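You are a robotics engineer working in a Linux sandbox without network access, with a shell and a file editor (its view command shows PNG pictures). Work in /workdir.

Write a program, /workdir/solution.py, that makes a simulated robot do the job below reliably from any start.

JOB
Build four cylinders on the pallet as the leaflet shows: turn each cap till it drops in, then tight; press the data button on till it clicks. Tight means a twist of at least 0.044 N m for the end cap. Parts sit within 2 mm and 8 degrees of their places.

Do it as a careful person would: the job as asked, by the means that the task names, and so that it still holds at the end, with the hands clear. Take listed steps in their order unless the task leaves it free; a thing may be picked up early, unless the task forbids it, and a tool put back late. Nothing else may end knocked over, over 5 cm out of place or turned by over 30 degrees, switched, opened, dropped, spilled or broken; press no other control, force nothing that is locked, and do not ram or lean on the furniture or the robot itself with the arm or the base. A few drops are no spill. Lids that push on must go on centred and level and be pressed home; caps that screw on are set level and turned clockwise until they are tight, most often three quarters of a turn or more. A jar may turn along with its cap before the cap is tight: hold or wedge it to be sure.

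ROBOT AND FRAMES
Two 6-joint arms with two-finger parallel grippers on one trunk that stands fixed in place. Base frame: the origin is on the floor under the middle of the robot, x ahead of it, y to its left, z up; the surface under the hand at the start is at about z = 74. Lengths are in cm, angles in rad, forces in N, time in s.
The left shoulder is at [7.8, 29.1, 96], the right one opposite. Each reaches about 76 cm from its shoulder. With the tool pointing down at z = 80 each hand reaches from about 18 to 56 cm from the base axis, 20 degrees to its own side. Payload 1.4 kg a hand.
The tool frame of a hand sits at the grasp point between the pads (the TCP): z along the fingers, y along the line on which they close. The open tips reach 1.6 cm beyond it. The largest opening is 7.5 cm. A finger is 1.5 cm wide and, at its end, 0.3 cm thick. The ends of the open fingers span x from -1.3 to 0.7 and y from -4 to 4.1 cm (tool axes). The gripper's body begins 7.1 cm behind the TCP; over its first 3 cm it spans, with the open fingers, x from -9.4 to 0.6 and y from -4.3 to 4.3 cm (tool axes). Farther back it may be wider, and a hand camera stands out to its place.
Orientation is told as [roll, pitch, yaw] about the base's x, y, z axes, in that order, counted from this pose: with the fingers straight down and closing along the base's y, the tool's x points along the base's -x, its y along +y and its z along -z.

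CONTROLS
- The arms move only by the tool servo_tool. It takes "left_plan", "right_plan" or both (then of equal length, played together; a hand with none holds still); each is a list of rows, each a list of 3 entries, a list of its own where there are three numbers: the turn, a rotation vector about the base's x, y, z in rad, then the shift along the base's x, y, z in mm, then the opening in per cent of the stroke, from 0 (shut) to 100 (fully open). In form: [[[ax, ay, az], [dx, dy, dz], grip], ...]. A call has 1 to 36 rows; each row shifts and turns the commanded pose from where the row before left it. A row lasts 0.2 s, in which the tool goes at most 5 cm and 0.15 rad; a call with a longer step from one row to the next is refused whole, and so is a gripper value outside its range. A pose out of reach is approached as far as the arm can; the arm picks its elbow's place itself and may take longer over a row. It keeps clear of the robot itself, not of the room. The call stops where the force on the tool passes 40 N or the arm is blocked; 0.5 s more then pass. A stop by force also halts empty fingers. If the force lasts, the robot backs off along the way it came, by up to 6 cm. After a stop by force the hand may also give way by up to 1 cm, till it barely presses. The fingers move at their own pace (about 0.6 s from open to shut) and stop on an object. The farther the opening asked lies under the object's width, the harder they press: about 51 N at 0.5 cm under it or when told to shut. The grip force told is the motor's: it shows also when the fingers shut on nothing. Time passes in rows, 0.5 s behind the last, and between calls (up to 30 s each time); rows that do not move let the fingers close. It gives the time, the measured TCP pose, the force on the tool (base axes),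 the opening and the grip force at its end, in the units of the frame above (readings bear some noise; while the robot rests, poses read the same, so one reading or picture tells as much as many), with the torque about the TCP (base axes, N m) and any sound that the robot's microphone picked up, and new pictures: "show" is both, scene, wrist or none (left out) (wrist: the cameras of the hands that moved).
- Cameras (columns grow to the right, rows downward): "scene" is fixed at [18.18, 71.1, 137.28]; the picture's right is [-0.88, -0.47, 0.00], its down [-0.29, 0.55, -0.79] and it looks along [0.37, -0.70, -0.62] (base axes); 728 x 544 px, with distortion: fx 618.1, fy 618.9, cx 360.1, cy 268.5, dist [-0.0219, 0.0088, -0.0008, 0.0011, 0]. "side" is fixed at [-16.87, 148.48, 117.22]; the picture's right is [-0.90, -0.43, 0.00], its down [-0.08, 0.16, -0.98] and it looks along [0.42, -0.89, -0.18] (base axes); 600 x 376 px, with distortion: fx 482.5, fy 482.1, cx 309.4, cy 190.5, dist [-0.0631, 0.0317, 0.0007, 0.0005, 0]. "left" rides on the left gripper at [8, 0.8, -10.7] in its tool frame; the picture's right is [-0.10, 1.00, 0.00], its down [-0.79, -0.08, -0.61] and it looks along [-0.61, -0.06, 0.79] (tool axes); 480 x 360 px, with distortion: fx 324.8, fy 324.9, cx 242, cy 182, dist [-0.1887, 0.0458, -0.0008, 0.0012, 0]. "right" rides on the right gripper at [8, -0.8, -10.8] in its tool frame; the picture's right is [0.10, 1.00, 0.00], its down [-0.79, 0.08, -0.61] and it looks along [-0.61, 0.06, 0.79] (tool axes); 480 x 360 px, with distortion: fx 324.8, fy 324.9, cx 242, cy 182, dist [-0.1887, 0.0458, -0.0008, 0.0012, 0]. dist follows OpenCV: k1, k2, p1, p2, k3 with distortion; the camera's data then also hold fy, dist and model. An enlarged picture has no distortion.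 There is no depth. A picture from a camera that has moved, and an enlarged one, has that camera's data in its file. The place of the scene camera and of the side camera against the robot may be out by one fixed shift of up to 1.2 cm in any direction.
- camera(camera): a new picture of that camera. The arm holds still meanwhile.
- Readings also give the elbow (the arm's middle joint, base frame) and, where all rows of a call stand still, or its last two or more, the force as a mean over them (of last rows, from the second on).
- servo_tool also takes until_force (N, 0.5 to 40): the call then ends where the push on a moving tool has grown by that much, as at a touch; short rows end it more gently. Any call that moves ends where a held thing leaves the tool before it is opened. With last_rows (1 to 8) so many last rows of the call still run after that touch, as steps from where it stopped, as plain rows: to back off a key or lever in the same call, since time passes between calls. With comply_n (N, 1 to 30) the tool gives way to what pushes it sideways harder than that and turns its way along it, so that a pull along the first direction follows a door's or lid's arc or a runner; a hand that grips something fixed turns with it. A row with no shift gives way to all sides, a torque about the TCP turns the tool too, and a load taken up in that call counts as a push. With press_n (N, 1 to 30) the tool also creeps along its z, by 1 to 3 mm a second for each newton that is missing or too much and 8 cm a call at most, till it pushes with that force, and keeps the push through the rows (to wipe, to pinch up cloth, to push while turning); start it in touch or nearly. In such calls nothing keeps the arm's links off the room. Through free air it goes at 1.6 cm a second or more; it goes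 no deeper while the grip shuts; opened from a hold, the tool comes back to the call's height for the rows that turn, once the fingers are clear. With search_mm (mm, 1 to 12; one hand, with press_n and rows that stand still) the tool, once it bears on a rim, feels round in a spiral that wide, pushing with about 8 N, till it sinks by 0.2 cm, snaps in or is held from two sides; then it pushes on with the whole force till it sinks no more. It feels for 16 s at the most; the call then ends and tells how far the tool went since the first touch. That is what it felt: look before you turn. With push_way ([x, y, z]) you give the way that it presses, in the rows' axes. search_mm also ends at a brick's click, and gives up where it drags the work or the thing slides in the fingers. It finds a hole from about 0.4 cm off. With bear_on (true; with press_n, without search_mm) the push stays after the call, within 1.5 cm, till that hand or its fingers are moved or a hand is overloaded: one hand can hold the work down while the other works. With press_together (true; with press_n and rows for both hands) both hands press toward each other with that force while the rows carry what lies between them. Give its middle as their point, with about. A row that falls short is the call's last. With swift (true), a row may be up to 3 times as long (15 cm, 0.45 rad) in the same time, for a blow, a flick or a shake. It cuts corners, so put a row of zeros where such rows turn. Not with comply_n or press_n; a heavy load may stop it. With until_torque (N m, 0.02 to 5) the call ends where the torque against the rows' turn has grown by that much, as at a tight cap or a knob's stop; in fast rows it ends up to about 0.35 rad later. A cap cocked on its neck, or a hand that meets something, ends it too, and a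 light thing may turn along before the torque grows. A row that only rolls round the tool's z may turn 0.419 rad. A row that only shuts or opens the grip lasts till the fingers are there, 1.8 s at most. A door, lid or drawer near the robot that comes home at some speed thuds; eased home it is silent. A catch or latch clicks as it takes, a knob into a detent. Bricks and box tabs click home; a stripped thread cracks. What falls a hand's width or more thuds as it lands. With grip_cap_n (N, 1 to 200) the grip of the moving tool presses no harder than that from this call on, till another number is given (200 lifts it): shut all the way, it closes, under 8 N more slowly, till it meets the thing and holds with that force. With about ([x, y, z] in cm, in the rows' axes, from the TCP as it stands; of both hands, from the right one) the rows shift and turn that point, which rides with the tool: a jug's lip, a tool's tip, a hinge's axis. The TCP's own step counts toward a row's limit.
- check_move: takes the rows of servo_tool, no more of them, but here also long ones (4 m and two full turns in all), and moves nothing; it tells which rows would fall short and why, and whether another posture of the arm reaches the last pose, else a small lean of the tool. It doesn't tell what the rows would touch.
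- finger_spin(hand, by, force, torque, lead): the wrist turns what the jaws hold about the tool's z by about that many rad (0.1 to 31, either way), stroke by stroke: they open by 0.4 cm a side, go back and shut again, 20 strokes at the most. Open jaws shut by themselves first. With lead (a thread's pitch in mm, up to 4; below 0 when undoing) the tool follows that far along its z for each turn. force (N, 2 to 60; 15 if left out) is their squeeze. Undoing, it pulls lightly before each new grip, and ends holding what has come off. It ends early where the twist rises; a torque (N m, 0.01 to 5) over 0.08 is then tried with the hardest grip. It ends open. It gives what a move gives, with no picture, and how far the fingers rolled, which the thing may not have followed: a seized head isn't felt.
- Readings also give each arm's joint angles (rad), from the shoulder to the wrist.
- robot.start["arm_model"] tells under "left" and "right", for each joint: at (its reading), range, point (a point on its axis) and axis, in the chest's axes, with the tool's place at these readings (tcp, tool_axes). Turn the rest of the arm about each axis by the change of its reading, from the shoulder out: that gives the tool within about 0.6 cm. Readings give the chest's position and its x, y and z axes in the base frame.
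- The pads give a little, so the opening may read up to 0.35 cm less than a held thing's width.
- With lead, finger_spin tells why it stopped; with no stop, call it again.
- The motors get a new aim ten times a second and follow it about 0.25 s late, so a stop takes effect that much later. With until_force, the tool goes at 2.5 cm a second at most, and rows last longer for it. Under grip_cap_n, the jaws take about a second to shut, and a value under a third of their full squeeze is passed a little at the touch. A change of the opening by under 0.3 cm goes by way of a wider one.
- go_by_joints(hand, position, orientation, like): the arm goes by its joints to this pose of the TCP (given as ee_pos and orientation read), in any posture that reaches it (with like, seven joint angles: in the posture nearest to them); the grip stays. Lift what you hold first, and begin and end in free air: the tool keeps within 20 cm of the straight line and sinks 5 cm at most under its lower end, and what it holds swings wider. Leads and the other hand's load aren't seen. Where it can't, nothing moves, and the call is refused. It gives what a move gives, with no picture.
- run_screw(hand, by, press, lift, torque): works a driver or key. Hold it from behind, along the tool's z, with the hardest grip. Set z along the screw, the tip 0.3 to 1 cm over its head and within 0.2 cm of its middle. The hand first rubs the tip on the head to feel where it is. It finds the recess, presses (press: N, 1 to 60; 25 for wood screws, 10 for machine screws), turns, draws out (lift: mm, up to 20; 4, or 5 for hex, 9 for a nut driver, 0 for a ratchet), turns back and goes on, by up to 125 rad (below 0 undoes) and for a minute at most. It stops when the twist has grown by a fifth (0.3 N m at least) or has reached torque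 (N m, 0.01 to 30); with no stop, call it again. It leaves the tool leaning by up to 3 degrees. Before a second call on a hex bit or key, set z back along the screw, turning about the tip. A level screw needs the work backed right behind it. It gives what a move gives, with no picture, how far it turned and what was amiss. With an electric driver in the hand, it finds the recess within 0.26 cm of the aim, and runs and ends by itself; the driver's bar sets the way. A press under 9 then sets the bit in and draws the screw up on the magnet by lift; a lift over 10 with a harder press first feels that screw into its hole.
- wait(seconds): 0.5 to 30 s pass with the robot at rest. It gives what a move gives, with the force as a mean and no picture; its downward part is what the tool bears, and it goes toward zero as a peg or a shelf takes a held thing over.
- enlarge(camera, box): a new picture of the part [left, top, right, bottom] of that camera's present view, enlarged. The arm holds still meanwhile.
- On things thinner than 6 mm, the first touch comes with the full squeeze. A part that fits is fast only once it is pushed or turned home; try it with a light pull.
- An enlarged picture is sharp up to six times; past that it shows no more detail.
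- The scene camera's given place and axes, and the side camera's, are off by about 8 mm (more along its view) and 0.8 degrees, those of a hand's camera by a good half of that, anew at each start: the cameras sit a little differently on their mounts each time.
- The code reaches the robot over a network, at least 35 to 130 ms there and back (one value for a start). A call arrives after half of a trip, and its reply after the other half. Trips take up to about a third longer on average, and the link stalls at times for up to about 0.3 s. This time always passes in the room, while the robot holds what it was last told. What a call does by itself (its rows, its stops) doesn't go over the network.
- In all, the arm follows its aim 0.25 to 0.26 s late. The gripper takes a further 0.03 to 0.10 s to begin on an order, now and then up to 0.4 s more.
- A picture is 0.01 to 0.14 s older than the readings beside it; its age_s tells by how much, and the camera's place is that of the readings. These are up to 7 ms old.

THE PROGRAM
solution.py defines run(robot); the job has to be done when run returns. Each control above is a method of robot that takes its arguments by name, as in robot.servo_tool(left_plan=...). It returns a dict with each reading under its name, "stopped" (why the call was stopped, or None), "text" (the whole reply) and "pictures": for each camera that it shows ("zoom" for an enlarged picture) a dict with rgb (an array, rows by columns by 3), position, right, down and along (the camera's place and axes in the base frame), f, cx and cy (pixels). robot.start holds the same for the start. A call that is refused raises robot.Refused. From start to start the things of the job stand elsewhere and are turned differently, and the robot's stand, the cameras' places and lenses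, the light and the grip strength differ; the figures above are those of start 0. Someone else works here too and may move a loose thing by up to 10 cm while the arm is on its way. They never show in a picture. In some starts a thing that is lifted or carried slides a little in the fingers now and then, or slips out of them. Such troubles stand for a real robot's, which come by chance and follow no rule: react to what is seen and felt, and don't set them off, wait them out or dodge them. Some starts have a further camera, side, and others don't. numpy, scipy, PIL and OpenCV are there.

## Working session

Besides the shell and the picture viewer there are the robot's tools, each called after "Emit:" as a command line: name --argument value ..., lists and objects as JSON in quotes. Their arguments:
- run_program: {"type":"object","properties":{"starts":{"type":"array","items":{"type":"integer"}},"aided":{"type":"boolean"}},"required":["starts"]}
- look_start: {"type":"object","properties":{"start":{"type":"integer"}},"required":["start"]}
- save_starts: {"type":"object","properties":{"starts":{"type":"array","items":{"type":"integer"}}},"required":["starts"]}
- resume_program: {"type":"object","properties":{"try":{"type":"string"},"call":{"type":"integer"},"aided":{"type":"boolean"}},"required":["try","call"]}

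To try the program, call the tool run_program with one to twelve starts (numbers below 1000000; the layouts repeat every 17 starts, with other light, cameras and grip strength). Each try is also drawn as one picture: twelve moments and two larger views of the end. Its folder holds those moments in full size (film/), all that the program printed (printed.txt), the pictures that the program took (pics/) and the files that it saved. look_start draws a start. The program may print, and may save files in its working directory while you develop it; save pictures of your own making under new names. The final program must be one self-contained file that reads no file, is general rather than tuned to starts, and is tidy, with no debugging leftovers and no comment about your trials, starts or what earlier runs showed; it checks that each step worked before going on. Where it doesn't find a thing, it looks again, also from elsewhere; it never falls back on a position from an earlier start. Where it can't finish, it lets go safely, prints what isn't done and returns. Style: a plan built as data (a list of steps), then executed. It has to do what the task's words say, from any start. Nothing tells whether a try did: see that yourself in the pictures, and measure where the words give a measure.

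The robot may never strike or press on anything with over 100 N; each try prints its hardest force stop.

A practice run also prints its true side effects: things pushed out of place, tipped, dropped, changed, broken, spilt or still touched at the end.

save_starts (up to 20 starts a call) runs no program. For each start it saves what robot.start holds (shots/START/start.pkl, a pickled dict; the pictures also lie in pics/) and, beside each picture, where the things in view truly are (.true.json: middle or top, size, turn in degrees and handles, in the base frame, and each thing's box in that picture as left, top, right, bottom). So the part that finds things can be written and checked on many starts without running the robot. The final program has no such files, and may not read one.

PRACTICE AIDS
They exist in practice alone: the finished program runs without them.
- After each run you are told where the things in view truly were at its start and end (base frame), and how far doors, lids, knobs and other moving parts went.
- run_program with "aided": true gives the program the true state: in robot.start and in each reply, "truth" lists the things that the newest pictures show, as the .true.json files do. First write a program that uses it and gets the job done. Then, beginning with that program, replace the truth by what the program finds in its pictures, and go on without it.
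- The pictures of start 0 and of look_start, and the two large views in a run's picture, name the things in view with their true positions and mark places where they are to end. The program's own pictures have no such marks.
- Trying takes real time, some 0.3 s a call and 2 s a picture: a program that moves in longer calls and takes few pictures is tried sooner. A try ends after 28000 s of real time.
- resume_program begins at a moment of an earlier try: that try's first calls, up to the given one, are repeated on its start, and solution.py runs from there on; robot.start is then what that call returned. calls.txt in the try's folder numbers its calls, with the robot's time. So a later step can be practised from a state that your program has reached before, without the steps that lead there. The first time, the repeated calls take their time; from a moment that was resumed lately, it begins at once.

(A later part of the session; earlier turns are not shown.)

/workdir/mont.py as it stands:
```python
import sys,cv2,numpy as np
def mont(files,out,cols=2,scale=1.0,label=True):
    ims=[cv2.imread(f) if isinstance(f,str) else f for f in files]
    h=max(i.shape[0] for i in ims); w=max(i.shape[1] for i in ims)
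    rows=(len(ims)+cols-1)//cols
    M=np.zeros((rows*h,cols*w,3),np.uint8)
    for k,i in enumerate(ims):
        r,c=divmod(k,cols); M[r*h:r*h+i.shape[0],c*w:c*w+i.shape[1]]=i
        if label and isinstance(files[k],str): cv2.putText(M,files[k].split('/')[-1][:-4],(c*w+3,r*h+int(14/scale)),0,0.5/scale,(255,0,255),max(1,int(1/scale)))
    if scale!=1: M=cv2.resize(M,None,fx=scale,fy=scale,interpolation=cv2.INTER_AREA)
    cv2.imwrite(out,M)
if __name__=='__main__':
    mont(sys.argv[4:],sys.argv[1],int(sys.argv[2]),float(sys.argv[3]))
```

Emit:
run_program --starts '[88,89,90,91,92,93,94,95,96,97,98,99]' --aided false

```text
start 88: the program ran to its end; ended at 1254 s after 1074 calls; force stops 0; side effects: none; picture: runs/048_start88/film.png
truly, at the start (base frame, cm): workpiece pallet middle [41.6, -3.3, 76.4], turned 178.0 degrees; wide-bore barrel middle [58.8, 15.9, 75.2], turned 78.0 degrees; large piston middle [35.5, 22.7, 75.1], turned 34.0 degrees; coil spring middle [60.4, -14.9, 74.8], turned -24.0 degrees; narrow-bore barrel middle [52.6, 14.1, 75.2], turned -174.0 degrees; small piston middle [31.6, -5.0, 75.1], turned -169.0 degrees; coil spring middle [34.4, -39.0, 74.8], turned -102.0 degrees; wide-bore barrel middle [40.7, 20.9, 75.2], turned 95.0 degrees; large piston middle [32.0, -11.5, 75.1], turned 103.0 degrees; coil spring middle [56.0, -15.0, 74.8], turned 88.0 degrees; narrow-bore barrel middle [39.2, 11.4, 75.2], turned -78.0 degrees; small piston middle [32.9, 18.4, 75.1], turned -133.0 degrees; coil spring middle [28.1, -19.0, 74.8], turned -149.0 degrees; end cap middle [54.8, 0.3, 74.4], turned 7.0 degrees; end cap middle [48.5, -26.1, 74.4], turned -100.0 degrees; end cap middle [36.3, -19.4, 74.4], turned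 -170.0 degrees
truly, at the end (base frame, cm): workpiece pallet middle [41.6, -3.3, 76.4], turned 178.0 degrees; wide-bore barrel middle [38.2, -8.7, 78.7], turned 15.0 degrees; large piston middle [45.2, 2.1, 78.8], turned 15.0 degrees; coil spring middle [44.8, -8.9, 79.0], turned -19.0 degrees; narrow-bore barrel middle [38.6, 2.4, 78.7], turned 140.0 degrees; small piston middle [44.8, -8.9, 78.8], turned 166.0 degrees; coil spring middle [38.4, -8.7, 79.0], turned -51.0 degrees; wide-bore barrel middle [45.2, 2.1, 78.7], turned 78.0 degrees; large piston middle [38.3, -8.7, 78.8], turned 60.0 degrees; coil spring middle [45.1, 2.0, 79.0], turned 111.0 degrees; narrow-bore barrel middle [44.8, -8.9, 78.7], turned -110.0 degrees; small piston middle [38.6, 2.4, 78.8], turned -159.0 degrees; coil spring middle [38.6, 2.4, 79.0], turned -172.0 degrees; end cap middle [45.2, 2.1, 80.0], turned -40.0 degrees; end cap middle [38.6, 2.4, 80.0], turned -98.0 degrees; end cap middle [44.8, -8.9, 80.0], turned 129.0 degrees

start 89: the program ran to its end; ended at 1641 s after 1398 calls; force stops 0; side effects: none; picture: runs/048_start89/film.png
truly, at the start (base frame, cm): workpiece pallet middle [53.7, 7.3, 76.4], turned 96.0 degrees; wide-bore barrel middle [46.2, 18.3, 75.2], turned 16.0 degrees; large piston middle [40.5, 17.9, 75.1], turned 114.0 degrees; coil spring middle [40.4, -30.3, 74.8], turned -169.0 degrees; narrow-bore barrel middle [31.2, 6.9, 75.2], turned 90.0 degrees; small piston middle [36.8, 26.8, 75.1], turned -71.0 degrees; coil spring middle [55.9, -17.3, 74.8], turned 38.0 degrees; wide-bore barrel middle [51.3, 25.6, 75.2], turned -87.0 degrees; large piston middle [39.7, -4.1, 75.1], turned -122.0 degrees; coil spring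 middle [29.8, 20.5, 74.8], turned -135.0 degrees; narrow-bore barrel middle [68.4, 27.1, 75.2], turned -157.0 degrees; small piston middle [59.7, 19.7, 75.1], turned 64.0 degrees; coil spring middle [48.1, -5.0, 74.8], turned -3.0 degrees; end cap middle [33.2, -28.1, 74.4], turned 121.0 degrees; end cap middle [37.4, -19.0, 74.4], turned -149.0 degrees; end cap middle [33.6, -3.5, 74.4], turned -107.0 degrees
truly, at the end (base frame, cm): workpiece pallet middle [53.7, 7.3, 76.4], turned 95.0 degrees; wide-bore barrel middle [59.5, 4.6, 78.7], turned -39.0 degrees; large piston middle [59.5, 4.6, 78.8], turned 59.0 degrees; coil spring middle [59.7, 4.6, 79.0], turned -141.0 degrees; narrow-bore barrel middle [48.6, 3.5, 78.7], turned 76.0 degrees; small piston middle [48.6, 3.5, 78.8], turned -125.0 degrees; coil spring middle [48.5, 3.5, 79.0], turned 37.0 degrees; wide-bore barrel middle [47.9, 10.1, 78.7], turned -128.0 degrees; large piston middle [47.8, 10.1, 78.8], turned -109.0 degrees; coil spring middle [48.0, 10.0, 79.0], turned -147.0 degrees; narrow-bore barrel middle [59.0, 11.1, 78.7], turned 151.0 degrees; coil spring middle [59.0, 11.1, 79.0], turned 9.0 degrees; end cap middle [48.6, 3.5, 80.0], turned 65.0 degrees; end cap middle [59.0, 11.1, 80.0], turned -94.0 degrees; end cap middle [47.9, 10.1, 80.0], turned -119.0 degrees; end cap middle [59.5, 4.6, 80.0], turned -21.0 degrees
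end cap at pocket 1: the end cap is not seen in the fingers
end cap at pocket 4: the end cap is not seen on its place

start 90: the program ran to its end; ended at 1131 s after 1060 calls; force stops 0; side effects: none; picture: runs/048_start90/film.png
truly, at the start (base frame, cm): workpiece pallet middle [38.3, -8.9, 76.4], turned 0.0 degrees; wide-bore barrel middle [39.9, 7.8, 75.2], turned -160.0 degrees; large piston middle [20.5, -17.5, 75.1], turned -20.0 degrees; coil spring middle [46.7, 3.7, 74.8], turned 42.0 degrees; narrow-bore barrel middle [53.6, 9.8, 75.2], turned -147.0 degrees; small piston middle [30.5, 7.6, 75.1], turned -8.0 degrees; coil spring middle [38.9, -41.7, 74.8], turned 119.0 degrees; wide-bore barrel middle [20.7, -11.0, 75.2], turned 87.0 degrees; large piston middle [30.3, 13.0, 75.1], turned -146.0 degrees; coil spring middle [45.9, -21.5, 74.8], turned -101.0 degrees; narrow-bore barrel middle [50.4, -6.8, 75.2], turned 159.0 degrees; small piston middle [23.5, 10.9, 75.1], turned 93.0 degrees; coil spring middle [30.3, -33.9, 74.8], turned -22.0 degrees; end cap middle [40.8, -27.4, 74.4], turned -167.0 degrees; end cap middle [43.9, -36.0, 74.4], turned 108.0 degrees; end cap middle [51.5, -18.2, 74.4], turned 54.0 degrees
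truly, at the end (base frame, cm): workpiece pallet middle [38.3, -8.9, 76.4], turned 0.0 degrees; wide-bore barrel middle [41.7, -3.3, 78.7], turned 175.0 degrees; large piston middle [41.6, -3.3, 78.8], turned 16.0 degrees; coil spring middle [41.7, -3.3, 79.0], turned -11.0 degrees; narrow-bore barrel middle [35.0, -3.3, 78.7], turned 164.0 degrees; small piston middle [41.7, -14.5, 78.8], turned -50.0 degrees; coil spring middle [34.8, -14.5, 79.0], turned 154.0 degrees; wide-bore barrel middle [35.0, -14.4, 78.7], turned 55.0 degrees; large piston middle [35.0, -14.4, 78.8], turned 175.0 degrees; coil spring middle [35.1, -3.3, 79.0], turned -69.0 degrees; narrow-bore barrel middle [41.6, -14.5, 78.7], turned 175.0 degrees; small piston middle [35.0, -3.3, 78.8], turned 59.0 degrees; coil spring middle [41.7, -14.5, 79.0], turned -8.0 degrees; end cap middle [41.6, -14.5, 80.0], turned 178.0 degrees; end cap middle [35.0, -3.3, 80.0], turned 175.0 degrees; end cap middle [35.0, -14.4, 80.0], turned 72.0 degrees

start 91: the program ran to its end; ended at 1252 s after 1032 calls; force stops 0; side effects: none; picture: runs/048_start91/film.png
truly, at the start (base frame, cm): workpiece pallet middle [42.9, -1.1, 76.4], turned -177.0 degrees; wide-bore barrel middle [29.9, 6.3, 75.2], turned 125.0 degrees; large piston middle [49.7, 24.1, 75.1], turned 159.0 degrees; coil spring middle [58.4, -2.9, 74.8], turned -20.0 degrees; narrow-bore barrel middle [54.6, -8.4, 75.2], turned -178.0 degrees; small piston middle [60.0, -9.2, 75.1], turned 94.0 degrees; coil spring middle [24.0, -12.7, 74.8], turned -72.0 degrees; wide-bore barrel middle [40.9, 20.5, 75.2], turned -52.0 degrees; large piston middle [59.0, 22.9, 75.1], turned -37.0 degrees; coil spring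 middle [34.2, -27.7, 74.8], turned 108.0 degrees; narrow-bore barrel middle [46.9, -24.3, 75.2], turned -18.0 degrees; small piston middle [51.2, 19.3, 75.1], turned 86.0 degrees; coil spring middle [50.4, -13.7, 74.8], turned 49.0 degrees; end cap middle [54.6, -23.6, 74.4], turned -80.0 degrees; end cap middle [29.0, -30.1, 74.4], turned 111.0 degrees; end cap middle [63.3, -23.0, 74.4], turned -2.0 degrees
truly, at the end (base frame, cm): workpiece pallet middle [42.9, -1.1, 76.4], turned -177.0 degrees; wide-bore barrel middle [39.9, -6.9, 78.7], turned 89.0 degrees; large piston middle [39.9, -6.9, 78.8], turned 99.0 degrees; coil spring middle [46.1, 4.6, 79.0], turned -18.0 degrees; narrow-bore barrel middle [39.3, 4.3, 78.7], turned 176.0 degrees; small piston middle [46.6, -6.5, 78.8], turned 94.0 degrees; coil spring middle [39.4, 4.3, 79.0], turned -55.0 degrees; wide-bore barrel middle [46.0, 4.6, 78.7], turned -79.0 degrees; large piston middle [46.0, 4.6, 78.8], turned -80.0 degrees; coil spring middle [46.6, -6.5, 79.0], turned 125.0 degrees; narrow-bore barrel middle [46.5, -6.5, 78.7], turned 6.0 degrees; small piston middle [39.3, 4.4, 78.8], turned 42.0 degrees; coil spring middle [39.8, -6.9, 79.0], turned 64.0 degrees; end cap middle [39.3, 4.3, 80.0], turned -69.0 degrees; end cap middle [46.5, -6.5, 80.0], turned 118.0 degrees; end cap middle [46.0, 4.6, 80.0], turned 44.0 degrees
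data button on the pin: the fingers did not get round the data button

start 92: the program ran to its end; ended at 1190 s after 1091 calls; force stops 0; side effects: none; picture: runs/048_start92/film.png
truly, at the start (base frame, cm): workpiece pallet middle [44.4, 13.4, 76.4], turned 173.0 degrees; wide-bore barrel middle [29.4, 18.8, 75.2], turned 148.0 degrees; large piston middle [49.2, 39.4, 75.1], turned 54.0 degrees; coil spring middle [38.3, -19.9, 74.8], turned 38.0 degrees; narrow-bore barrel middle [20.8, 15.0, 75.2], turned 49.0 degrees; small piston middle [25.1, 30.2, 75.1], turned -83.0 degrees; coil spring middle [36.3, -15.0, 74.8], turned -1.0 degrees; wide-bore barrel middle [47.3, 28.3, 75.2], turned 64.0 degrees; large piston middle [28.5, 13.5, 75.1], turned -178.0 degrees; coil spring middle [43.2, -3.8, 74.8], turned -101.0 degrees; narrow-bore barrel middle [26.3, 36.6, 75.2], turned 137.0 degrees; small piston middle [29.0, 3.8, 75.1], turned -91.0 degrees; coil spring middle [40.1, -14.5, 74.8], turned -110.0 degrees; end cap middle [24.9, -1.4, 74.4], turned 22.0 degrees; end cap middle [23.3, -13.4, 74.4], turned 86.0 degrees; end cap middle [20.2, 7.9, 74.4], turned -117.0 degrees
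truly, at the end (base frame, cm): workpiece pallet middle [44.4, 13.4, 76.4], turned 172.0 degrees; wide-bore barrel middle [40.5, 8.2, 78.7], turned 168.0 degrees; large piston middle [48.6, 18.4, 78.8], turned 25.0 degrees; coil spring middle [40.6, 8.4, 79.0], turned 25.0 degrees; narrow-bore barrel middle [41.9, 19.3, 78.7], turned 62.0 degrees; small piston middle [41.9, 19.3, 78.8], turned -46.0 degrees; coil spring middle [41.9, 19.3, 79.0], turned 49.0 degrees; wide-bore barrel middle [48.5, 18.4, 78.7], turned 43.0 degrees; large piston middle [40.5, 8.3, 78.8], turned -175.0 degrees; coil spring middle [47.1, 7.5, 79.0], turned -99.0 degrees; narrow-bore barrel middle [47.1, 7.4, 78.7], turned 38.0 degrees; small piston middle [47.1, 7.4, 78.8], turned -85.0 degrees; coil spring middle [48.6, 18.4, 79.0], turned -96.0 degrees; end cap middle [48.5, 18.4, 80.0], turned 55.0 degrees; end cap middle [40.5, 8.2, 80.0], turned 44.0 degrees; end cap middle [41.9, 19.3, 80.0], turned -64.0 degrees

start 93: the program ran to its end; ended at 1435 s after 1394 calls; force stops 0; side effects: none; picture: runs/048_start93/film.png
truly, at the start (base frame, cm): workpiece pallet middle [38.8, -2.5, 76.4], turned 180.0 degrees; wide-bore barrel middle [52.1, 2.4, 75.2], turned 167.0 degrees; large piston middle [22.3, 15.6, 75.1], turned 166.0 degrees; coil spring middle [40.7, -24.0, 74.8], turned -121.0 degrees; narrow-bore barrel middle [50.2, 13.0, 75.2], turned -164.0 degrees; small piston middle [32.8, 23.5, 75.1], turned 50.0 degrees; coil spring middle [21.9, -21.1, 74.8], turned 165.0 degrees; wide-bore barrel middle [36.8, -17.6, 75.2], turned 87.0 degrees; large piston middle [22.5, 2.4, 75.1], turned 87.0 degrees; coil spring middle [36.7, -22.9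, 74.8], turned 78.0 degrees; narrow-bore barrel middle [51.5, -7.6, 75.2], turned -66.0 degrees; small piston middle [35.2, 16.3, 75.1], turned 149.0 degrees; coil spring middle [53.3, -13.0, 74.8], turned -95.0 degrees; end cap middle [24.3, -14.3, 74.4], turned 105.0 degrees; end cap middle [47.7, -17.9, 74.4], turned 67.0 degrees; end cap middle [34.4, 11.0, 74.4], turned 110.0 degrees
truly, at the end (base frame, cm): workpiece pallet middle [38.8, -2.5, 76.4], turned -180.0 degrees; wide-bore barrel middle [42.1, 3.1, 78.7], turned 141.0 degrees; large piston middle [42.1, 3.0, 78.8], turned 101.0 degrees; coil spring middle [35.5, 3.1, 79.0], turned -93.0 degrees; narrow-bore barrel middle [35.5, 3.0, 78.7], turned 152.0 degrees; small piston middle [35.5, 3.1, 78.8], turned 12.0 degrees; coil spring middle [35.5, -8.0, 79.0], turned 92.0 degrees; wide-bore barrel middle [35.5, -8.0, 78.7], turned 72.0 degrees; large piston middle [35.5, -8.0, 78.8], turned 9.0 degrees; narrow-bore barrel middle [42.1, -8.0, 78.7], turned -135.0 degrees; small piston middle [42.0, -8.0, 78.8], turned 91.0 degrees; end cap middle [35.5, 3.0, 80.0], turned 151.0 degrees; end cap middle [42.1, -8.0, 80.0], turned 1.0 degrees; end cap middle [42.1, 3.1, 80.0], turned 37.0 degrees; end cap middle [35.5, -8.0, 80.0], turned -175.0 degrees; data button middle [38.8, -2.5, 78.9], turned -77.0 degrees
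spring at pocket 4: the spring is not where it was seen
spring at pocket 2: the spring is not where it was seen

start 94: the program ran to its end; ended at 1154 s after 1009 calls; force stops 0; side effects: none; picture: runs/048_start94/film.png
truly, at the start (base frame, cm): workpiece pallet middle [34.6, 1.5, 76.4], turned 2.0 degrees; wide-bore barrel middle [37.9, 26.4, 75.2], turned 56.0 degrees; large piston middle [28.4, 19.0, 75.1], turned 149.0 degrees; coil spring middle [23.4, -20.6, 74.8], turned -116.0 degrees; narrow-bore barrel middle [35.4, 18.0, 75.2], turned 169.0 degrees; small piston middle [43.8, 10.6, 75.1], turned 83.0 degrees; coil spring middle [49.7, -5.7, 74.8], turned -9.0 degrees; wide-bore barrel middle [55.1, 24.2, 75.2], turned 78.0 degrees; large piston middle [54.8, 7.8, 75.1], turned -77.0 degrees; coil spring middle [40.3, -27.1, 74.8], turned -78.0 degrees; narrow-bore barrel middle [44.4, 19.5, 75.2], turned 81.0 degrees; small piston middle [23.5, 17.3, 75.1], turned 146.0 degrees; coil spring middle [48.0, -25.3, 74.8], turned 140.0 degrees; end cap middle [38.9, -32.9, 74.4], turned 28.0 degrees; end cap middle [28.7, -13.6, 74.4], turned 57.0 degrees; end cap middle [40.9, -17.8, 74.4], turned -72.0 degrees
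truly, at the end (base frame, cm): workpiece pallet middle [34.6, 1.4, 76.4], turned 2.0 degrees; wide-bore barrel middle [37.8, 7.1, 78.7], turned 50.0 degrees; large piston middle [37.8, 7.1, 78.8], turned 150.0 degrees; coil spring middle [31.2, 6.7, 79.0], turned -91.0 degrees; narrow-bore barrel middle [38.2, -4.0, 78.7], turned 134.0 degrees; small piston middle [31.2, 6.8, 78.8], turned 119.0 degrees; coil spring middle [38.2, -4.0, 79.0], turned 17.0 degrees; wide-bore barrel middle [31.6, -4.2, 78.7], turned 12.0 degrees; large piston middle [31.6, -4.2, 78.8], turned -128.0 degrees; coil spring middle [38.0, 7.2, 79.0], turned -38.0 degrees; narrow-bore barrel middle [31.2, 6.8, 78.7], turned 32.0 degrees; small piston middle [38.3, -4.1, 78.8], turned 102.0 degrees; coil spring middle [31.8, -4.2, 79.0], turned 173.0 degrees; end cap middle [31.6, -4.2, 80.0], turned 3.0 degrees; end cap middle [37.8, 7.1, 80.0], turned 51.0 degrees; end cap middle [38.2, -4.0, 80.0], turned -112.0 degrees

start 95: the program ran to its end; ended at 1369 s after 1282 calls; force stops 0; side effects: none; picture: runs/048_start95/film.png
truly, at the start (base frame, cm): workpiece pallet middle [38.5, -1.0, 76.4], turned -171.0 degrees; wide-bore barrel middle [27.2, 20.6, 75.2], turned 83.0 degrees; large piston middle [26.9, 3.5, 75.1], turned -82.0 degrees; coil spring middle [33.2, 21.9, 74.8], turned -148.0 degrees; narrow-bore barrel middle [55.7, 32.5, 75.2], turned -136.0 degrees; small piston middle [27.4, 27.2, 75.1], turned -106.0 degrees; coil spring middle [39.0, -20.7, 74.8], turned 157.0 degrees; wide-bore barrel middle [38.5, 23.5, 75.2], turned 92.0 degrees; large piston middle [59.6, 24.6, 75.1], turned 85.0 degrees; coil spring middle [22.0, -3.1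, 74.8], turned -136.0 degrees; narrow-bore barrel middle [46.0, 20.1, 75.2], turned 87.0 degrees; small piston middle [29.3, 37.6, 75.1], turned 67.0 degrees; end cap middle [43.4, -33.2, 74.4], turned 91.0 degrees; end cap middle [51.7, -21.4, 74.4], turned -100.0 degrees; end cap middle [49.9, 2.9, 74.4], turned -15.0 degrees; end cap middle [22.0, -18.3, 74.4], turned 28.0 degrees
truly, at the end (base frame, cm): workpiece pallet middle [38.5, -1.0, 76.4], turned -171.0 degrees; wide-bore barrel middle [36.2, -7.0, 78.7], turned 106.0 degrees; large piston middle [36.2, -7.1, 78.8], turned -111.0 degrees; coil spring middle [41.0, 4.8, 79.0], turned -169.0 degrees; narrow-bore barrel middle [42.7, -5.9, 78.7], turned 166.0 degrees; small piston middle [34.4, 3.9, 78.8], turned -164.0 degrees; coil spring middle [36.3, -7.1, 79.0], turned 172.0 degrees; wide-bore barrel middle [41.0, 4.9, 78.7], turned 60.0 degrees; large piston middle [40.9, 4.9, 78.8], turned 48.0 degrees; coil spring middle [34.4, 3.9, 79.0], turned -113.0 degrees; narrow-bore barrel middle [34.4, 3.9, 78.7], turned 29.0 degrees; small piston middle [42.7, -6.0, 78.8], turned -22.0 degrees; end cap middle [34.4, 3.9, 80.0], turned 156.0 degrees; end cap middle [36.2, -7.0, 80.0], turned -132.0 degrees; end cap middle [41.0, 4.9, 80.0], turned -56.0 degrees; end cap middle [42.7, -5.9, 80.0], turned -58.0 degrees
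small piston at pocket 4: the small piston would not go in

start 96: the program ran to its end; ended at 1223 s after 1138 calls; force stops 0; side effects: none; picture: runs/048_start96/film.png
truly, at the start (base frame, cm): workpiece pallet middle [46.2, 12.3, 76.4], turned 167.0 degrees; wide-bore barrel middle [47.4, 28.9, 75.2], turned 33.0 degrees; large piston middle [41.3, 30.1, 75.1], turned -80.0 degrees; coil spring middle [34.2, 19.6, 74.8], turned 91.0 degrees; narrow-bore barrel middle [41.4, 36.4, 75.2], turned -11.0 degrees; small piston middle [33.8, 7.6, 75.1], turned 125.0 degrees; coil spring middle [25.9, -4.1, 74.8], turned -161.0 degrees; wide-bore barrel middle [34.2, 2.6, 75.2], turned -102.0 degrees; large piston middle [32.7, 24.9, 75.1], turned -27.0 degrees; coil spring middle [24.9, -16.4, 74.8], turned -96.0 degrees; narrow-bore barrel middle [56.2, 26.6, 75.2], turned 155.0 degrees; small piston middle [55.2, 32.3, 75.1], turned 49.0 degrees; coil spring middle [28.4, 3.0, 74.8], turned 48.0 degrees; end cap middle [28.8, -9.7, 74.4], turned 147.0 degrees; end cap middle [36.1, -11.4, 74.4], turned -54.0 degrees; end cap middle [41.0, -20.1, 74.4], turned -22.0 degrees
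truly, at the end (base frame, cm): workpiece pallet middle [46.2, 12.3, 76.4], turned 167.0 degrees; wide-bore barrel middle [41.8, 7.6, 78.7], turned -27.0 degrees; large piston middle [50.8, 16.9, 78.8], turned -114.0 degrees; coil spring middle [41.9, 7.5, 79.0], turned 49.0 degrees; narrow-bore barrel middle [44.3, 18.4, 78.7], turned 10.0 degrees; small piston middle [44.3, 18.4, 78.8], turned 141.0 degrees; coil spring middle [50.9, 16.9, 79.0], turned -137.0 degrees; wide-bore barrel middle [50.8, 16.9, 78.7], turned -81.0 degrees; large piston middle [41.9, 7.6, 78.8], turned -78.0 degrees; coil spring middle [48.2, 6.2, 79.0], turned -80.0 degrees; narrow-bore barrel middle [48.3, 6.1, 78.7], turned 102.0 degrees; small piston middle [48.3, 6.1, 78.8], turned -4.0 degrees; coil spring middle [44.3, 18.4, 79.0], turned 93.0 degrees; end cap middle [44.3, 18.4, 80.0], turned 122.0 degrees; end cap middle [50.8, 16.9, 80.0], turned -65.0 degrees; end cap middle [48.3, 6.1, 80.0], turned -1.0 degrees

start 97: the program ran to its end; ended at 1214 s after 1202 calls; force stops 0; side effects: none; picture: runs/048_start97/film.png
truly, at the start (base frame, cm): workpiece pallet middle [50.2, -3.3, 76.4], turned -178.0 degrees; wide-bore barrel middle [38.6, 23.9, 75.2], turned -89.0 degrees; large piston middle [47.1, -16.8, 75.1], turned -82.0 degrees; coil spring middle [28.5, 0.5, 74.8], turned -55.0 degrees; narrow-bore barrel middle [47.7, 17.2, 75.2], turned -97.0 degrees; small piston middle [63.0, -7.9, 75.1], turned -105.0 degrees; coil spring middle [63.6, -16.0, 74.8], turned 170.0 degrees; wide-bore barrel middle [61.1, 6.4, 75.2], turned 162.0 degrees; large piston middle [50.2, 23.0, 75.1], turned -22.0 degrees; coil spring middle [28.5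, -32.0, 74.8], turned -169.0 degrees; narrow-bore barrel middle [59.1, 18.5, 75.2], turned 178.0 degrees; small piston middle [42.4, 9.9, 75.1], turned -109.0 degrees; coil spring middle [35.1, -19.5, 74.8], turned 12.0 degrees; end cap middle [58.3, -17.8, 74.4], turned -155.0 degrees; end cap middle [52.6, -24.9, 74.4], turned 101.0 degrees; end cap middle [34.9, -11.3, 74.4], turned 19.0 degrees
truly, at the end (base frame, cm): workpiece pallet middle [50.2, -3.3, 76.4], turned -178.0 degrees; wide-bore barrel middle [53.5, 2.3, 78.7], turned -129.0 degrees; large piston middle [47.2, -8.9, 78.8], turned -86.0 degrees; coil spring middle [46.8, 2.1, 79.0], turned -54.0 degrees; narrow-bore barrel middle [46.8, 2.2, 78.7], turned -136.0 degrees; small piston middle [53.7, -8.7, 78.8], turned -112.0 degrees; coil spring middle [53.6, 2.3, 79.0], turned -170.0 degrees; wide-bore barrel middle [47.1, -8.9, 78.7], turned 126.0 degrees; large piston middle [53.5, 2.3, 78.8], turned -48.0 degrees; coil spring middle [47.1, -8.9, 79.0], turned 155.0 degrees; narrow-bore barrel middle [53.8, -8.7, 78.7], turned 98.0 degrees; small piston middle [46.8, 2.2, 78.8], turned -134.0 degrees; coil spring middle [53.8, -8.8, 79.0], turned 6.0 degrees; end cap middle [53.8, -8.7, 80.0], turned -141.0 degrees; end cap middle [47.1, -8.9, 80.0], turned 115.0 degrees; end cap middle [46.8, 2.2, 80.0], turned -9.0 degrees

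start 98: the program ran to its end; ended at 1428 s after 1253 calls; force stops 0; side effects: none; picture: runs/048_start98/film.png
truly, at the start (base frame, cm): workpiece pallet middle [52.6, 6.5, 76.4], turned -96.0 degrees; wide-bore barrel middle [33.1, 26.9, 75.2], turned -96.0 degrees; large piston middle [39.4, 13.3, 75.1], turned 176.0 degrees; coil spring middle [31.3, 9.8, 74.8], turned -155.0 degrees; narrow-bore barrel middle [64.0, 23.3, 75.2], turned 106.0 degrees; small piston middle [38.9, 19.4, 75.1], turned 98.0 degrees; coil spring middle [38.3, 9.3, 74.8], turned 18.0 degrees; wide-bore barrel middle [50.7, -8.7, 75.2], turned -14.0 degrees; large piston middle [32.0, 18.4, 75.1], turned 116.0 degrees; coil spring middle [59.6, -16.9, 74.8], turned -31.0 degrees; narrow-bore barrel middle [50.1, 29.8, 75.2], turned 0.0 degrees; small piston middle [45.0, 22.4, 75.1], turned -172.0 degrees; coil spring middle [28.1, -20.9, 74.8], turned 0.0 degrees; end cap middle [43.6, -8.7, 74.4], turned -97.0 degrees; end cap middle [64.8, -16.2, 74.4], turned -96.0 degrees; end cap middle [58.6, -8.2, 74.4], turned 43.0 degrees
truly, at the end (base frame, cm): workpiece pallet middle [52.6, 6.5, 76.4], turned -96.0 degrees; wide-bore barrel middle [47.5, 10.4, 78.7], turned -131.0 degrees; large piston middle [57.9, 2.6, 78.8], turned 157.0 degrees; coil spring middle [47.5, 10.3, 79.0], turned -152.0 degrees; narrow-bore barrel middle [58.5, 9.2, 78.7], turned 84.0 degrees; small piston middle [58.5, 9.3, 78.8], turned 84.0 degrees; coil spring middle [58.6, 9.3, 79.0], turned 21.0 degrees; wide-bore barrel middle [57.9, 2.6, 78.7], turned -2.0 degrees; large piston middle [47.4, 10.4, 78.8], turned 105.0 degrees; coil spring middle [46.8, 3.8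, 79.0], turned 0.0 degrees; narrow-bore barrel middle [46.8, 3.8, 78.7], turned -38.0 degrees; small piston middle [46.8, 3.8, 78.8], turned 158.0 degrees; coil spring middle [58.0, 2.5, 79.0], turned 25.0 degrees; end cap middle [47.5, 10.4, 80.0], turned -120.0 degrees; end cap middle [57.9, 2.6, 80.0], turned -106.0 degrees; end cap middle [46.8, 3.8, 80.0], turned -40.0 degrees

start 99: the program ran to its end; ended at 1390 s after 1160 calls; force stops 0; side effects: none; picture: runs/048_start99/film.png
truly, at the start (base frame, cm): workpiece pallet middle [50.4, 21.9, 76.4], turned 178.0 degrees; wide-bore barrel middle [66.1, 9.3, 75.2], turned 46.0 degrees; large piston middle [60.2, 41.2, 75.1], turned -88.0 degrees; coil spring middle [28.3, -0.7, 74.8], turned -99.0 degrees; narrow-bore barrel middle [39.9, 33.0, 75.2], turned -107.0 degrees; small piston middle [38.6, 42.4, 75.1], turned 140.0 degrees; coil spring middle [28.3, -9.1, 74.8], turned -107.0 degrees; wide-bore barrel middle [63.8, 27.5, 75.2], turned -67.0 degrees; large piston middle [60.0, 18.3, 75.1], turned 173.0 degrees; coil spring middle [33.5, -19.6, 74.8], turned 166.0 degrees; narrow-bore barrel middle [32.3, 31.7, 75.2], turned -21.0 degrees; small piston middle [47.4, 8.8, 75.1], turned -97.0 degrees; coil spring middle [40.2, 3.0, 74.8], turned 164.0 degrees; end cap middle [34.5, -3.0, 74.4], turned -8.0 degrees; end cap middle [54.6, 7.3, 74.4], turned 136.0 degrees; end cap middle [51.3, -4.1, 74.4], turned 19.0 degrees
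truly, at the end (base frame, cm): workpiece pallet middle [50.4, 21.8, 76.4], turned 178.0 degrees; wide-bore barrel middle [47.0, 16.3, 78.7], turned 20.0 degrees; large piston middle [54.0, 27.2, 78.8], turned -111.0 degrees; coil spring middle [47.4, 27.4, 79.0], turned -81.0 degrees; narrow-bore barrel middle [53.7, 16.2, 78.7], turned -136.0 degrees; small piston middle [47.3, 27.5, 78.8], turned 138.0 degrees; coil spring middle [54.1, 27.1, 79.0], turned -58.0 degrees; wide-bore barrel middle [54.0, 27.2, 78.7], turned -72.0 degrees; large piston middle [47.0, 16.3, 78.8], turned -174.0 degrees; coil spring middle [46.9, 16.3, 79.0], turned 170.0 degrees; narrow-bore barrel middle [47.3, 27.5, 78.7], turned -61.0 degrees; small piston middle [53.6, 16.2, 78.8], turned -93.0 degrees; coil spring middle [53.6, 16.2, 79.0], turned 151.0 degrees; end cap middle [47.0, 16.3, 80.0], turned 5.0 degrees; end cap middle [54.0, 27.2, 80.0], turned 156.0 degrees; end cap middle [47.3, 27.5, 80.0], turned 75.0 degrees
spring at pocket 3: the spring lies too askew in the fingers
end cap at pocket 2: the left arm was stopped: stopped in row 14 (left hand): the held thing left the tool; the commanded pose is now the measured one
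```

```bash
cd /workdir && ls runs/048_start99 runs/048_start99/film && ls runs/048_start99/pics | tail -5 && cat pv.py && grep -n -v "servo_tool$\|enlarge$" runs/048_start99/calls.txt | head -20
```

```text
runs/048_start99:
calls.txt
film
film.png
pics
printed.txt
solution.py

runs/048_start99/film:
00_0s.png
01_47s.png
02_85s.png
03_139s.png
04_222s.png
05_342s.png
06_474s.png
07_653s.png
08_803s.png
09_992s.png
10_1162s.png
11_1390s.png
994_zoom.png
996_zoom.json
996_zoom.png
997_zoom.json
997_zoom.png
import sys
exec(open('offline.py').read())
from mont import mont
ims=[]
for a in sys.argv[1:]:
    r,c=a.split(':'); pm=picmap(r); c=min(pm,key=lambda k:abs(k-int(c)))
    im=cv2.imread(pm[c][:-4]+'png'); im=cv2.resize(im,(800,600),interpolation=cv2.INTER_CUBIC)
    cv2.putText(im,f'{r}:{c}',(5,25),0,0.8,(255,0,255),2); ims.append(im)
mont(ims,'m.png',2,1.0)
```

View /workdir/runs/048_start99/film.png

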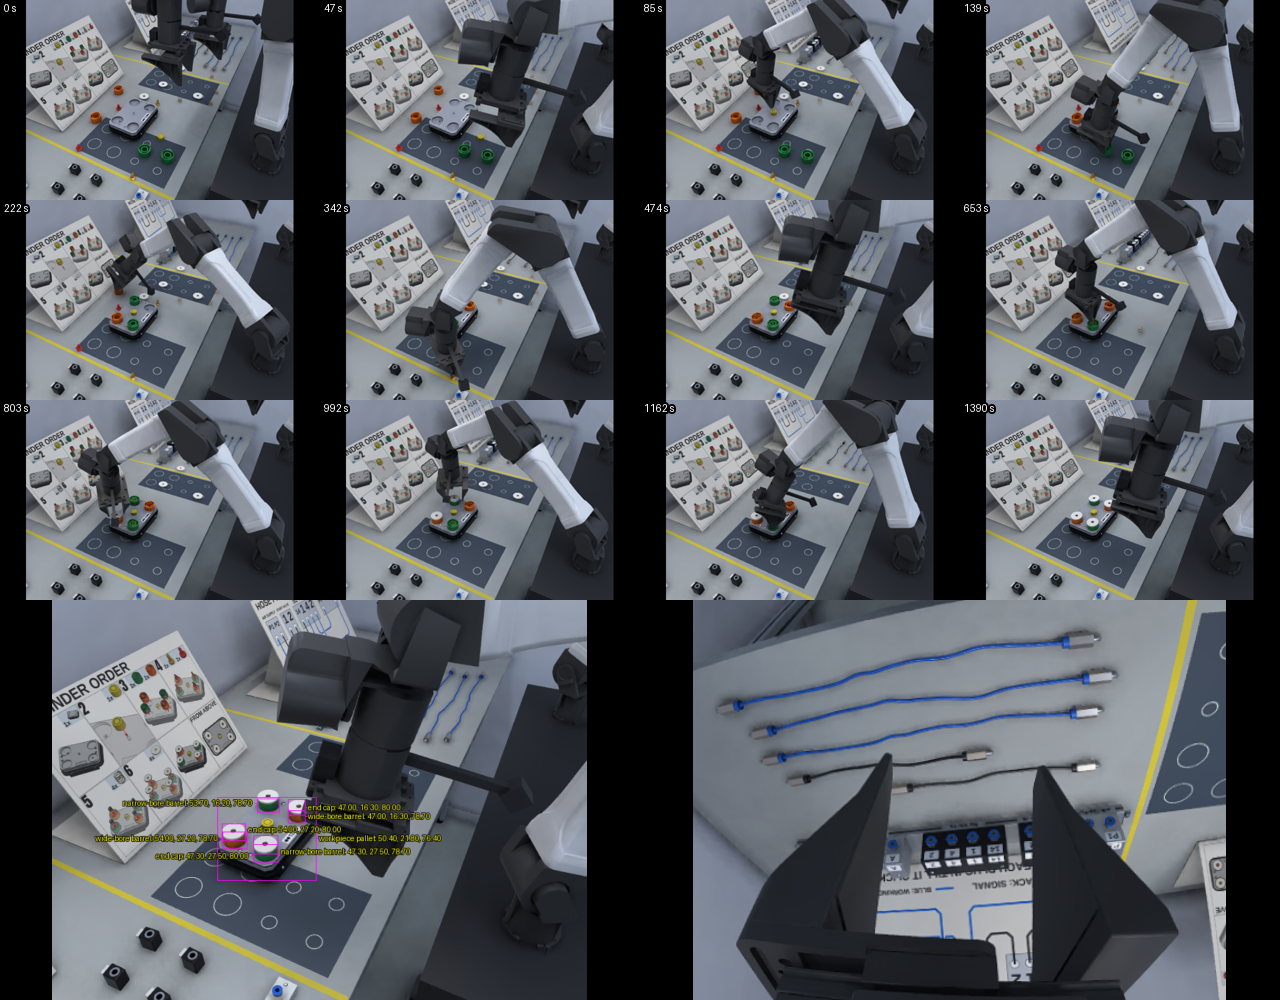

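```bash
cd /workdir && cat > sheet.py <<'EOF'
import sys,glob,re,cv2,numpy as np
d=glob.glob(f'/workdir/runs/{sys.argv[1]}*')[0]
fs=sorted(glob.glob(d+'/pics/*_zoom.png'),key=lambda f:int(f.split('/')[-1].split('_')[0]))
num=lambda f:int(f.split('/')[-1].split('_')[0])
a,b=int(sys.argv[2]),int(sys.argv[3]); step=int(sys.argv[4]) if len(sys.argv)>4 else 1
cols=int(sys.argv[5]) if len(sys.argv)>5 else 8
print(len(fs),num(fs[0]),num(fs[-1]))
fs=[f for f in fs if a<=num(f)<=b][::step]
w=1600//cols; h=w*3//4; ims=[]
for f in fs:
    im=cv2.resize(cv2.imread(f),(w,h),interpolation=cv2.INTER_AREA); cv2.putText(im,str(num(f)),(3,16),0,0.55,(255,0,255),2); ims.append(im)
while len(ims)%cols: ims.append(np.zeros_like(ims[0]))
cv2.imwrite('/workdir/m.png',np.vstack([np.hstack(ims[i:i+cols]) for i in range(0,len(ims),cols)])); print(len(fs))
EOF
python3 sheet.py 048_start99 1020 1200; tail -150 runs/048_start99/calls.txt | awk '{printf "%s:%s:%s ",$1,$2,substr($4,1,1)}'
```

```text
613 6 1218
73
1011:1164.8:s 1012:1167.9:s 1013:1168.0:e 1014:1169.8:s 1015:1172.8:s 1016:1174.1:s 1017:1175.3:s 1018:1175.5:e 1019:1175.6:e 1020:1177.4:s 1021:1181.6:s 1022:1181.8:e 1023:1183.2:e 1024:1183.4:e 1025:1186.7:s 1026:1186.8:e 1027:1186.9:e 1028:1190.1:s 1029:1192.6:s 1030:1195.0:s 1031:1197.9:s 1032:1200.7:s 1033:1203.4:s 1034:1203.5:e 1035:1203.7:e 1036:1211.6:s 1037:1211.7:e 1038:1211.9:e 1039:1216.8:s 1040:1219.2:s 1041:1222.1:s 1042:1224.3:s 1043:1226.8:s 1044:1229.5:s 1045:1229.6:e 1046:1229.7:e 1047:1236.2:s 1048:1236.4:e 1049:1236.5:e 1050:1239.9:s 1051:1241.0:s 1052:1242.6:s 1053:1242.8:e 1054:1243.0:e 1055:1245.6:s 1056:1245.7:e 1057:1245.9:e 1058:1249.1:s 1059:1250.3:s 1060:1251.9:s 1061:1252.1:e 1062:1252.2:e 1063:1257.5:s 1064:1257.6:e 1065:1259.1:s 1066:1259.2:e 1067:1260.3:s 1068:1262.8:s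 1069:1264.0:s 1070:1264.2:e 1071:1267.6:s 1072:1269.0:s 1073:1270.0:s 1074:1274.0:s 1075:1274.1:e 1076:1274.3:e 1077:1274.7:e 1078:1275.2:e 1079:1275.8:e 1080:1280.5:s 1081:1280.6:e 1082:1282.1:s 1083:1282.2:e 1084:1283.3:s 1085:1285.4:s 1086:1287.6:s 1087:1290.2:s 1088:1291.5:s 1089:1291.6:e 1090:1295.3:s 1091:1295.4:e 1092:1296.6:e 1093:1296.8:e 1094:1299.4:s 1095:1299.5:e 1096:1299.7:e 1097:1301.7:s 1098:1301.9:e 1099:1302.0:e 1100:1304.1:s 1101:1304.2:e 1102:1304.4:e 1103:1305.4:s 1104:1306.9:s 1105:1307.1:e 1106:1307.3:e 1107:1308.6:s 1108:1310.0:s 1109:1310.1:e 1110:1311.6:s 1111:1312.7:s 1112:1315.7:s 1113:1317.0:s 1114:1318.2:s 1115:1321.3:s 1116:1321.5:e 1117:1324.0:s 1118:1326.8:s 1119:1328.0:s 1120:1329.3:s 1121:1329.4:e 1122:1329.6:e 1123:1331.2:s 1124:1335.0:s 1125:1335.2:e 1126:1335.4:e 1127:1335.5:e 1128:1338.6:s 1129:1338.7:e 1130:1338.9:e 1131:1342.0:s 1132:1344.8:s 1133:1347.7:s 1134:1350.1:s 1135:1352.2:s 1136:1355.0:s 1137:1355.2:e 1138:1355.3:e 1139:1361.9:s 1140:1362.1:e 1141:1362.2:e 1142:1365.6:s 1143:1366.7:s 1144:1368.3:s 1145:1368.5:e 1146:1368.7:e 1147:1371.2:s 1148:1371.4:e 1149:1371.5:e 1150:1375.1:s 1151:1376.2:s 1152:1377.8:s 1153:1378.0:e 1154:1378.1:e 1155:1380.1:s 1156:1381.7:s 1157:1386.2:s 1158:1387.7:s 1159:1388.8:s 1160:1389.6:s 
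```

View /workdir/m.png

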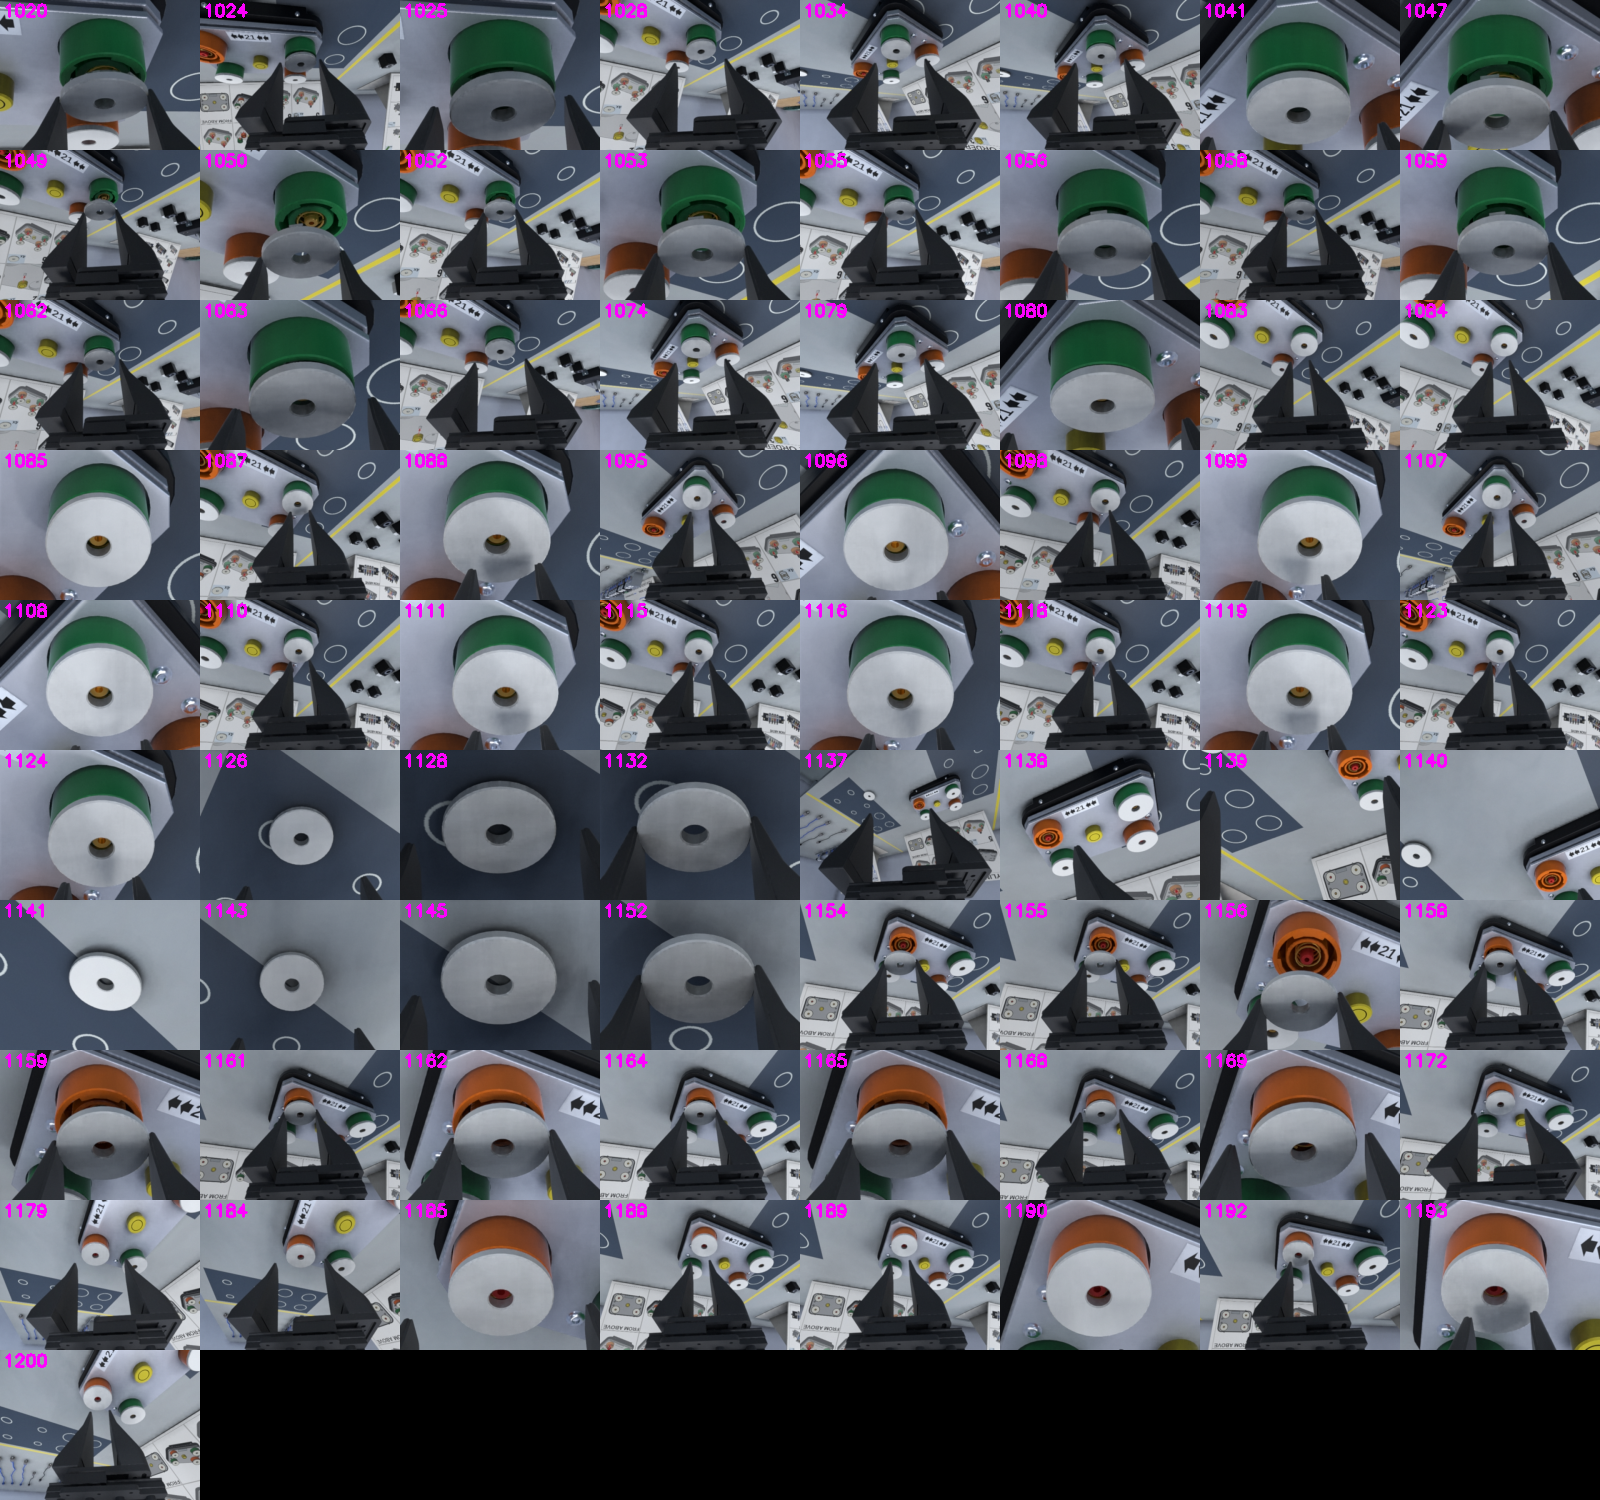

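```bash
cd /workdir && cat > ends.py <<'EOF'
import sys,glob,cv2,numpy as np
ims=[]
num=lambda f:int(f.split('/')[-1].split('_')[0])
for d in sorted(glob.glob(f'/workdir/runs/{sys.argv[1]}*'),key=lambda d:int(d.split('start')[1])):
    fs=sorted(glob.glob(d+'/pics/*_zoom.png'),key=num)
    im=cv2.imread(fs[-2])[:230,20:460]; im=cv2.resize(im,(640,335),interpolation=cv2.INTER_CUBIC)
    cv2.putText(im,d.split('start')[1],(3,26),0,0.9,(255,0,255),2); ims.append(im)
while len(ims)%3: ims.append(np.zeros_like(ims[0]))
cv2.imwrite('/workdir/ends.png',np.vstack([np.hstack(ims[i:i+3]) for i in range(0,len(ims),3)]))
EOF
python3 ends.py 048; python3 sheet.py 048_start89 850 1400 3 10
```

```text
723 6 1458
81
```

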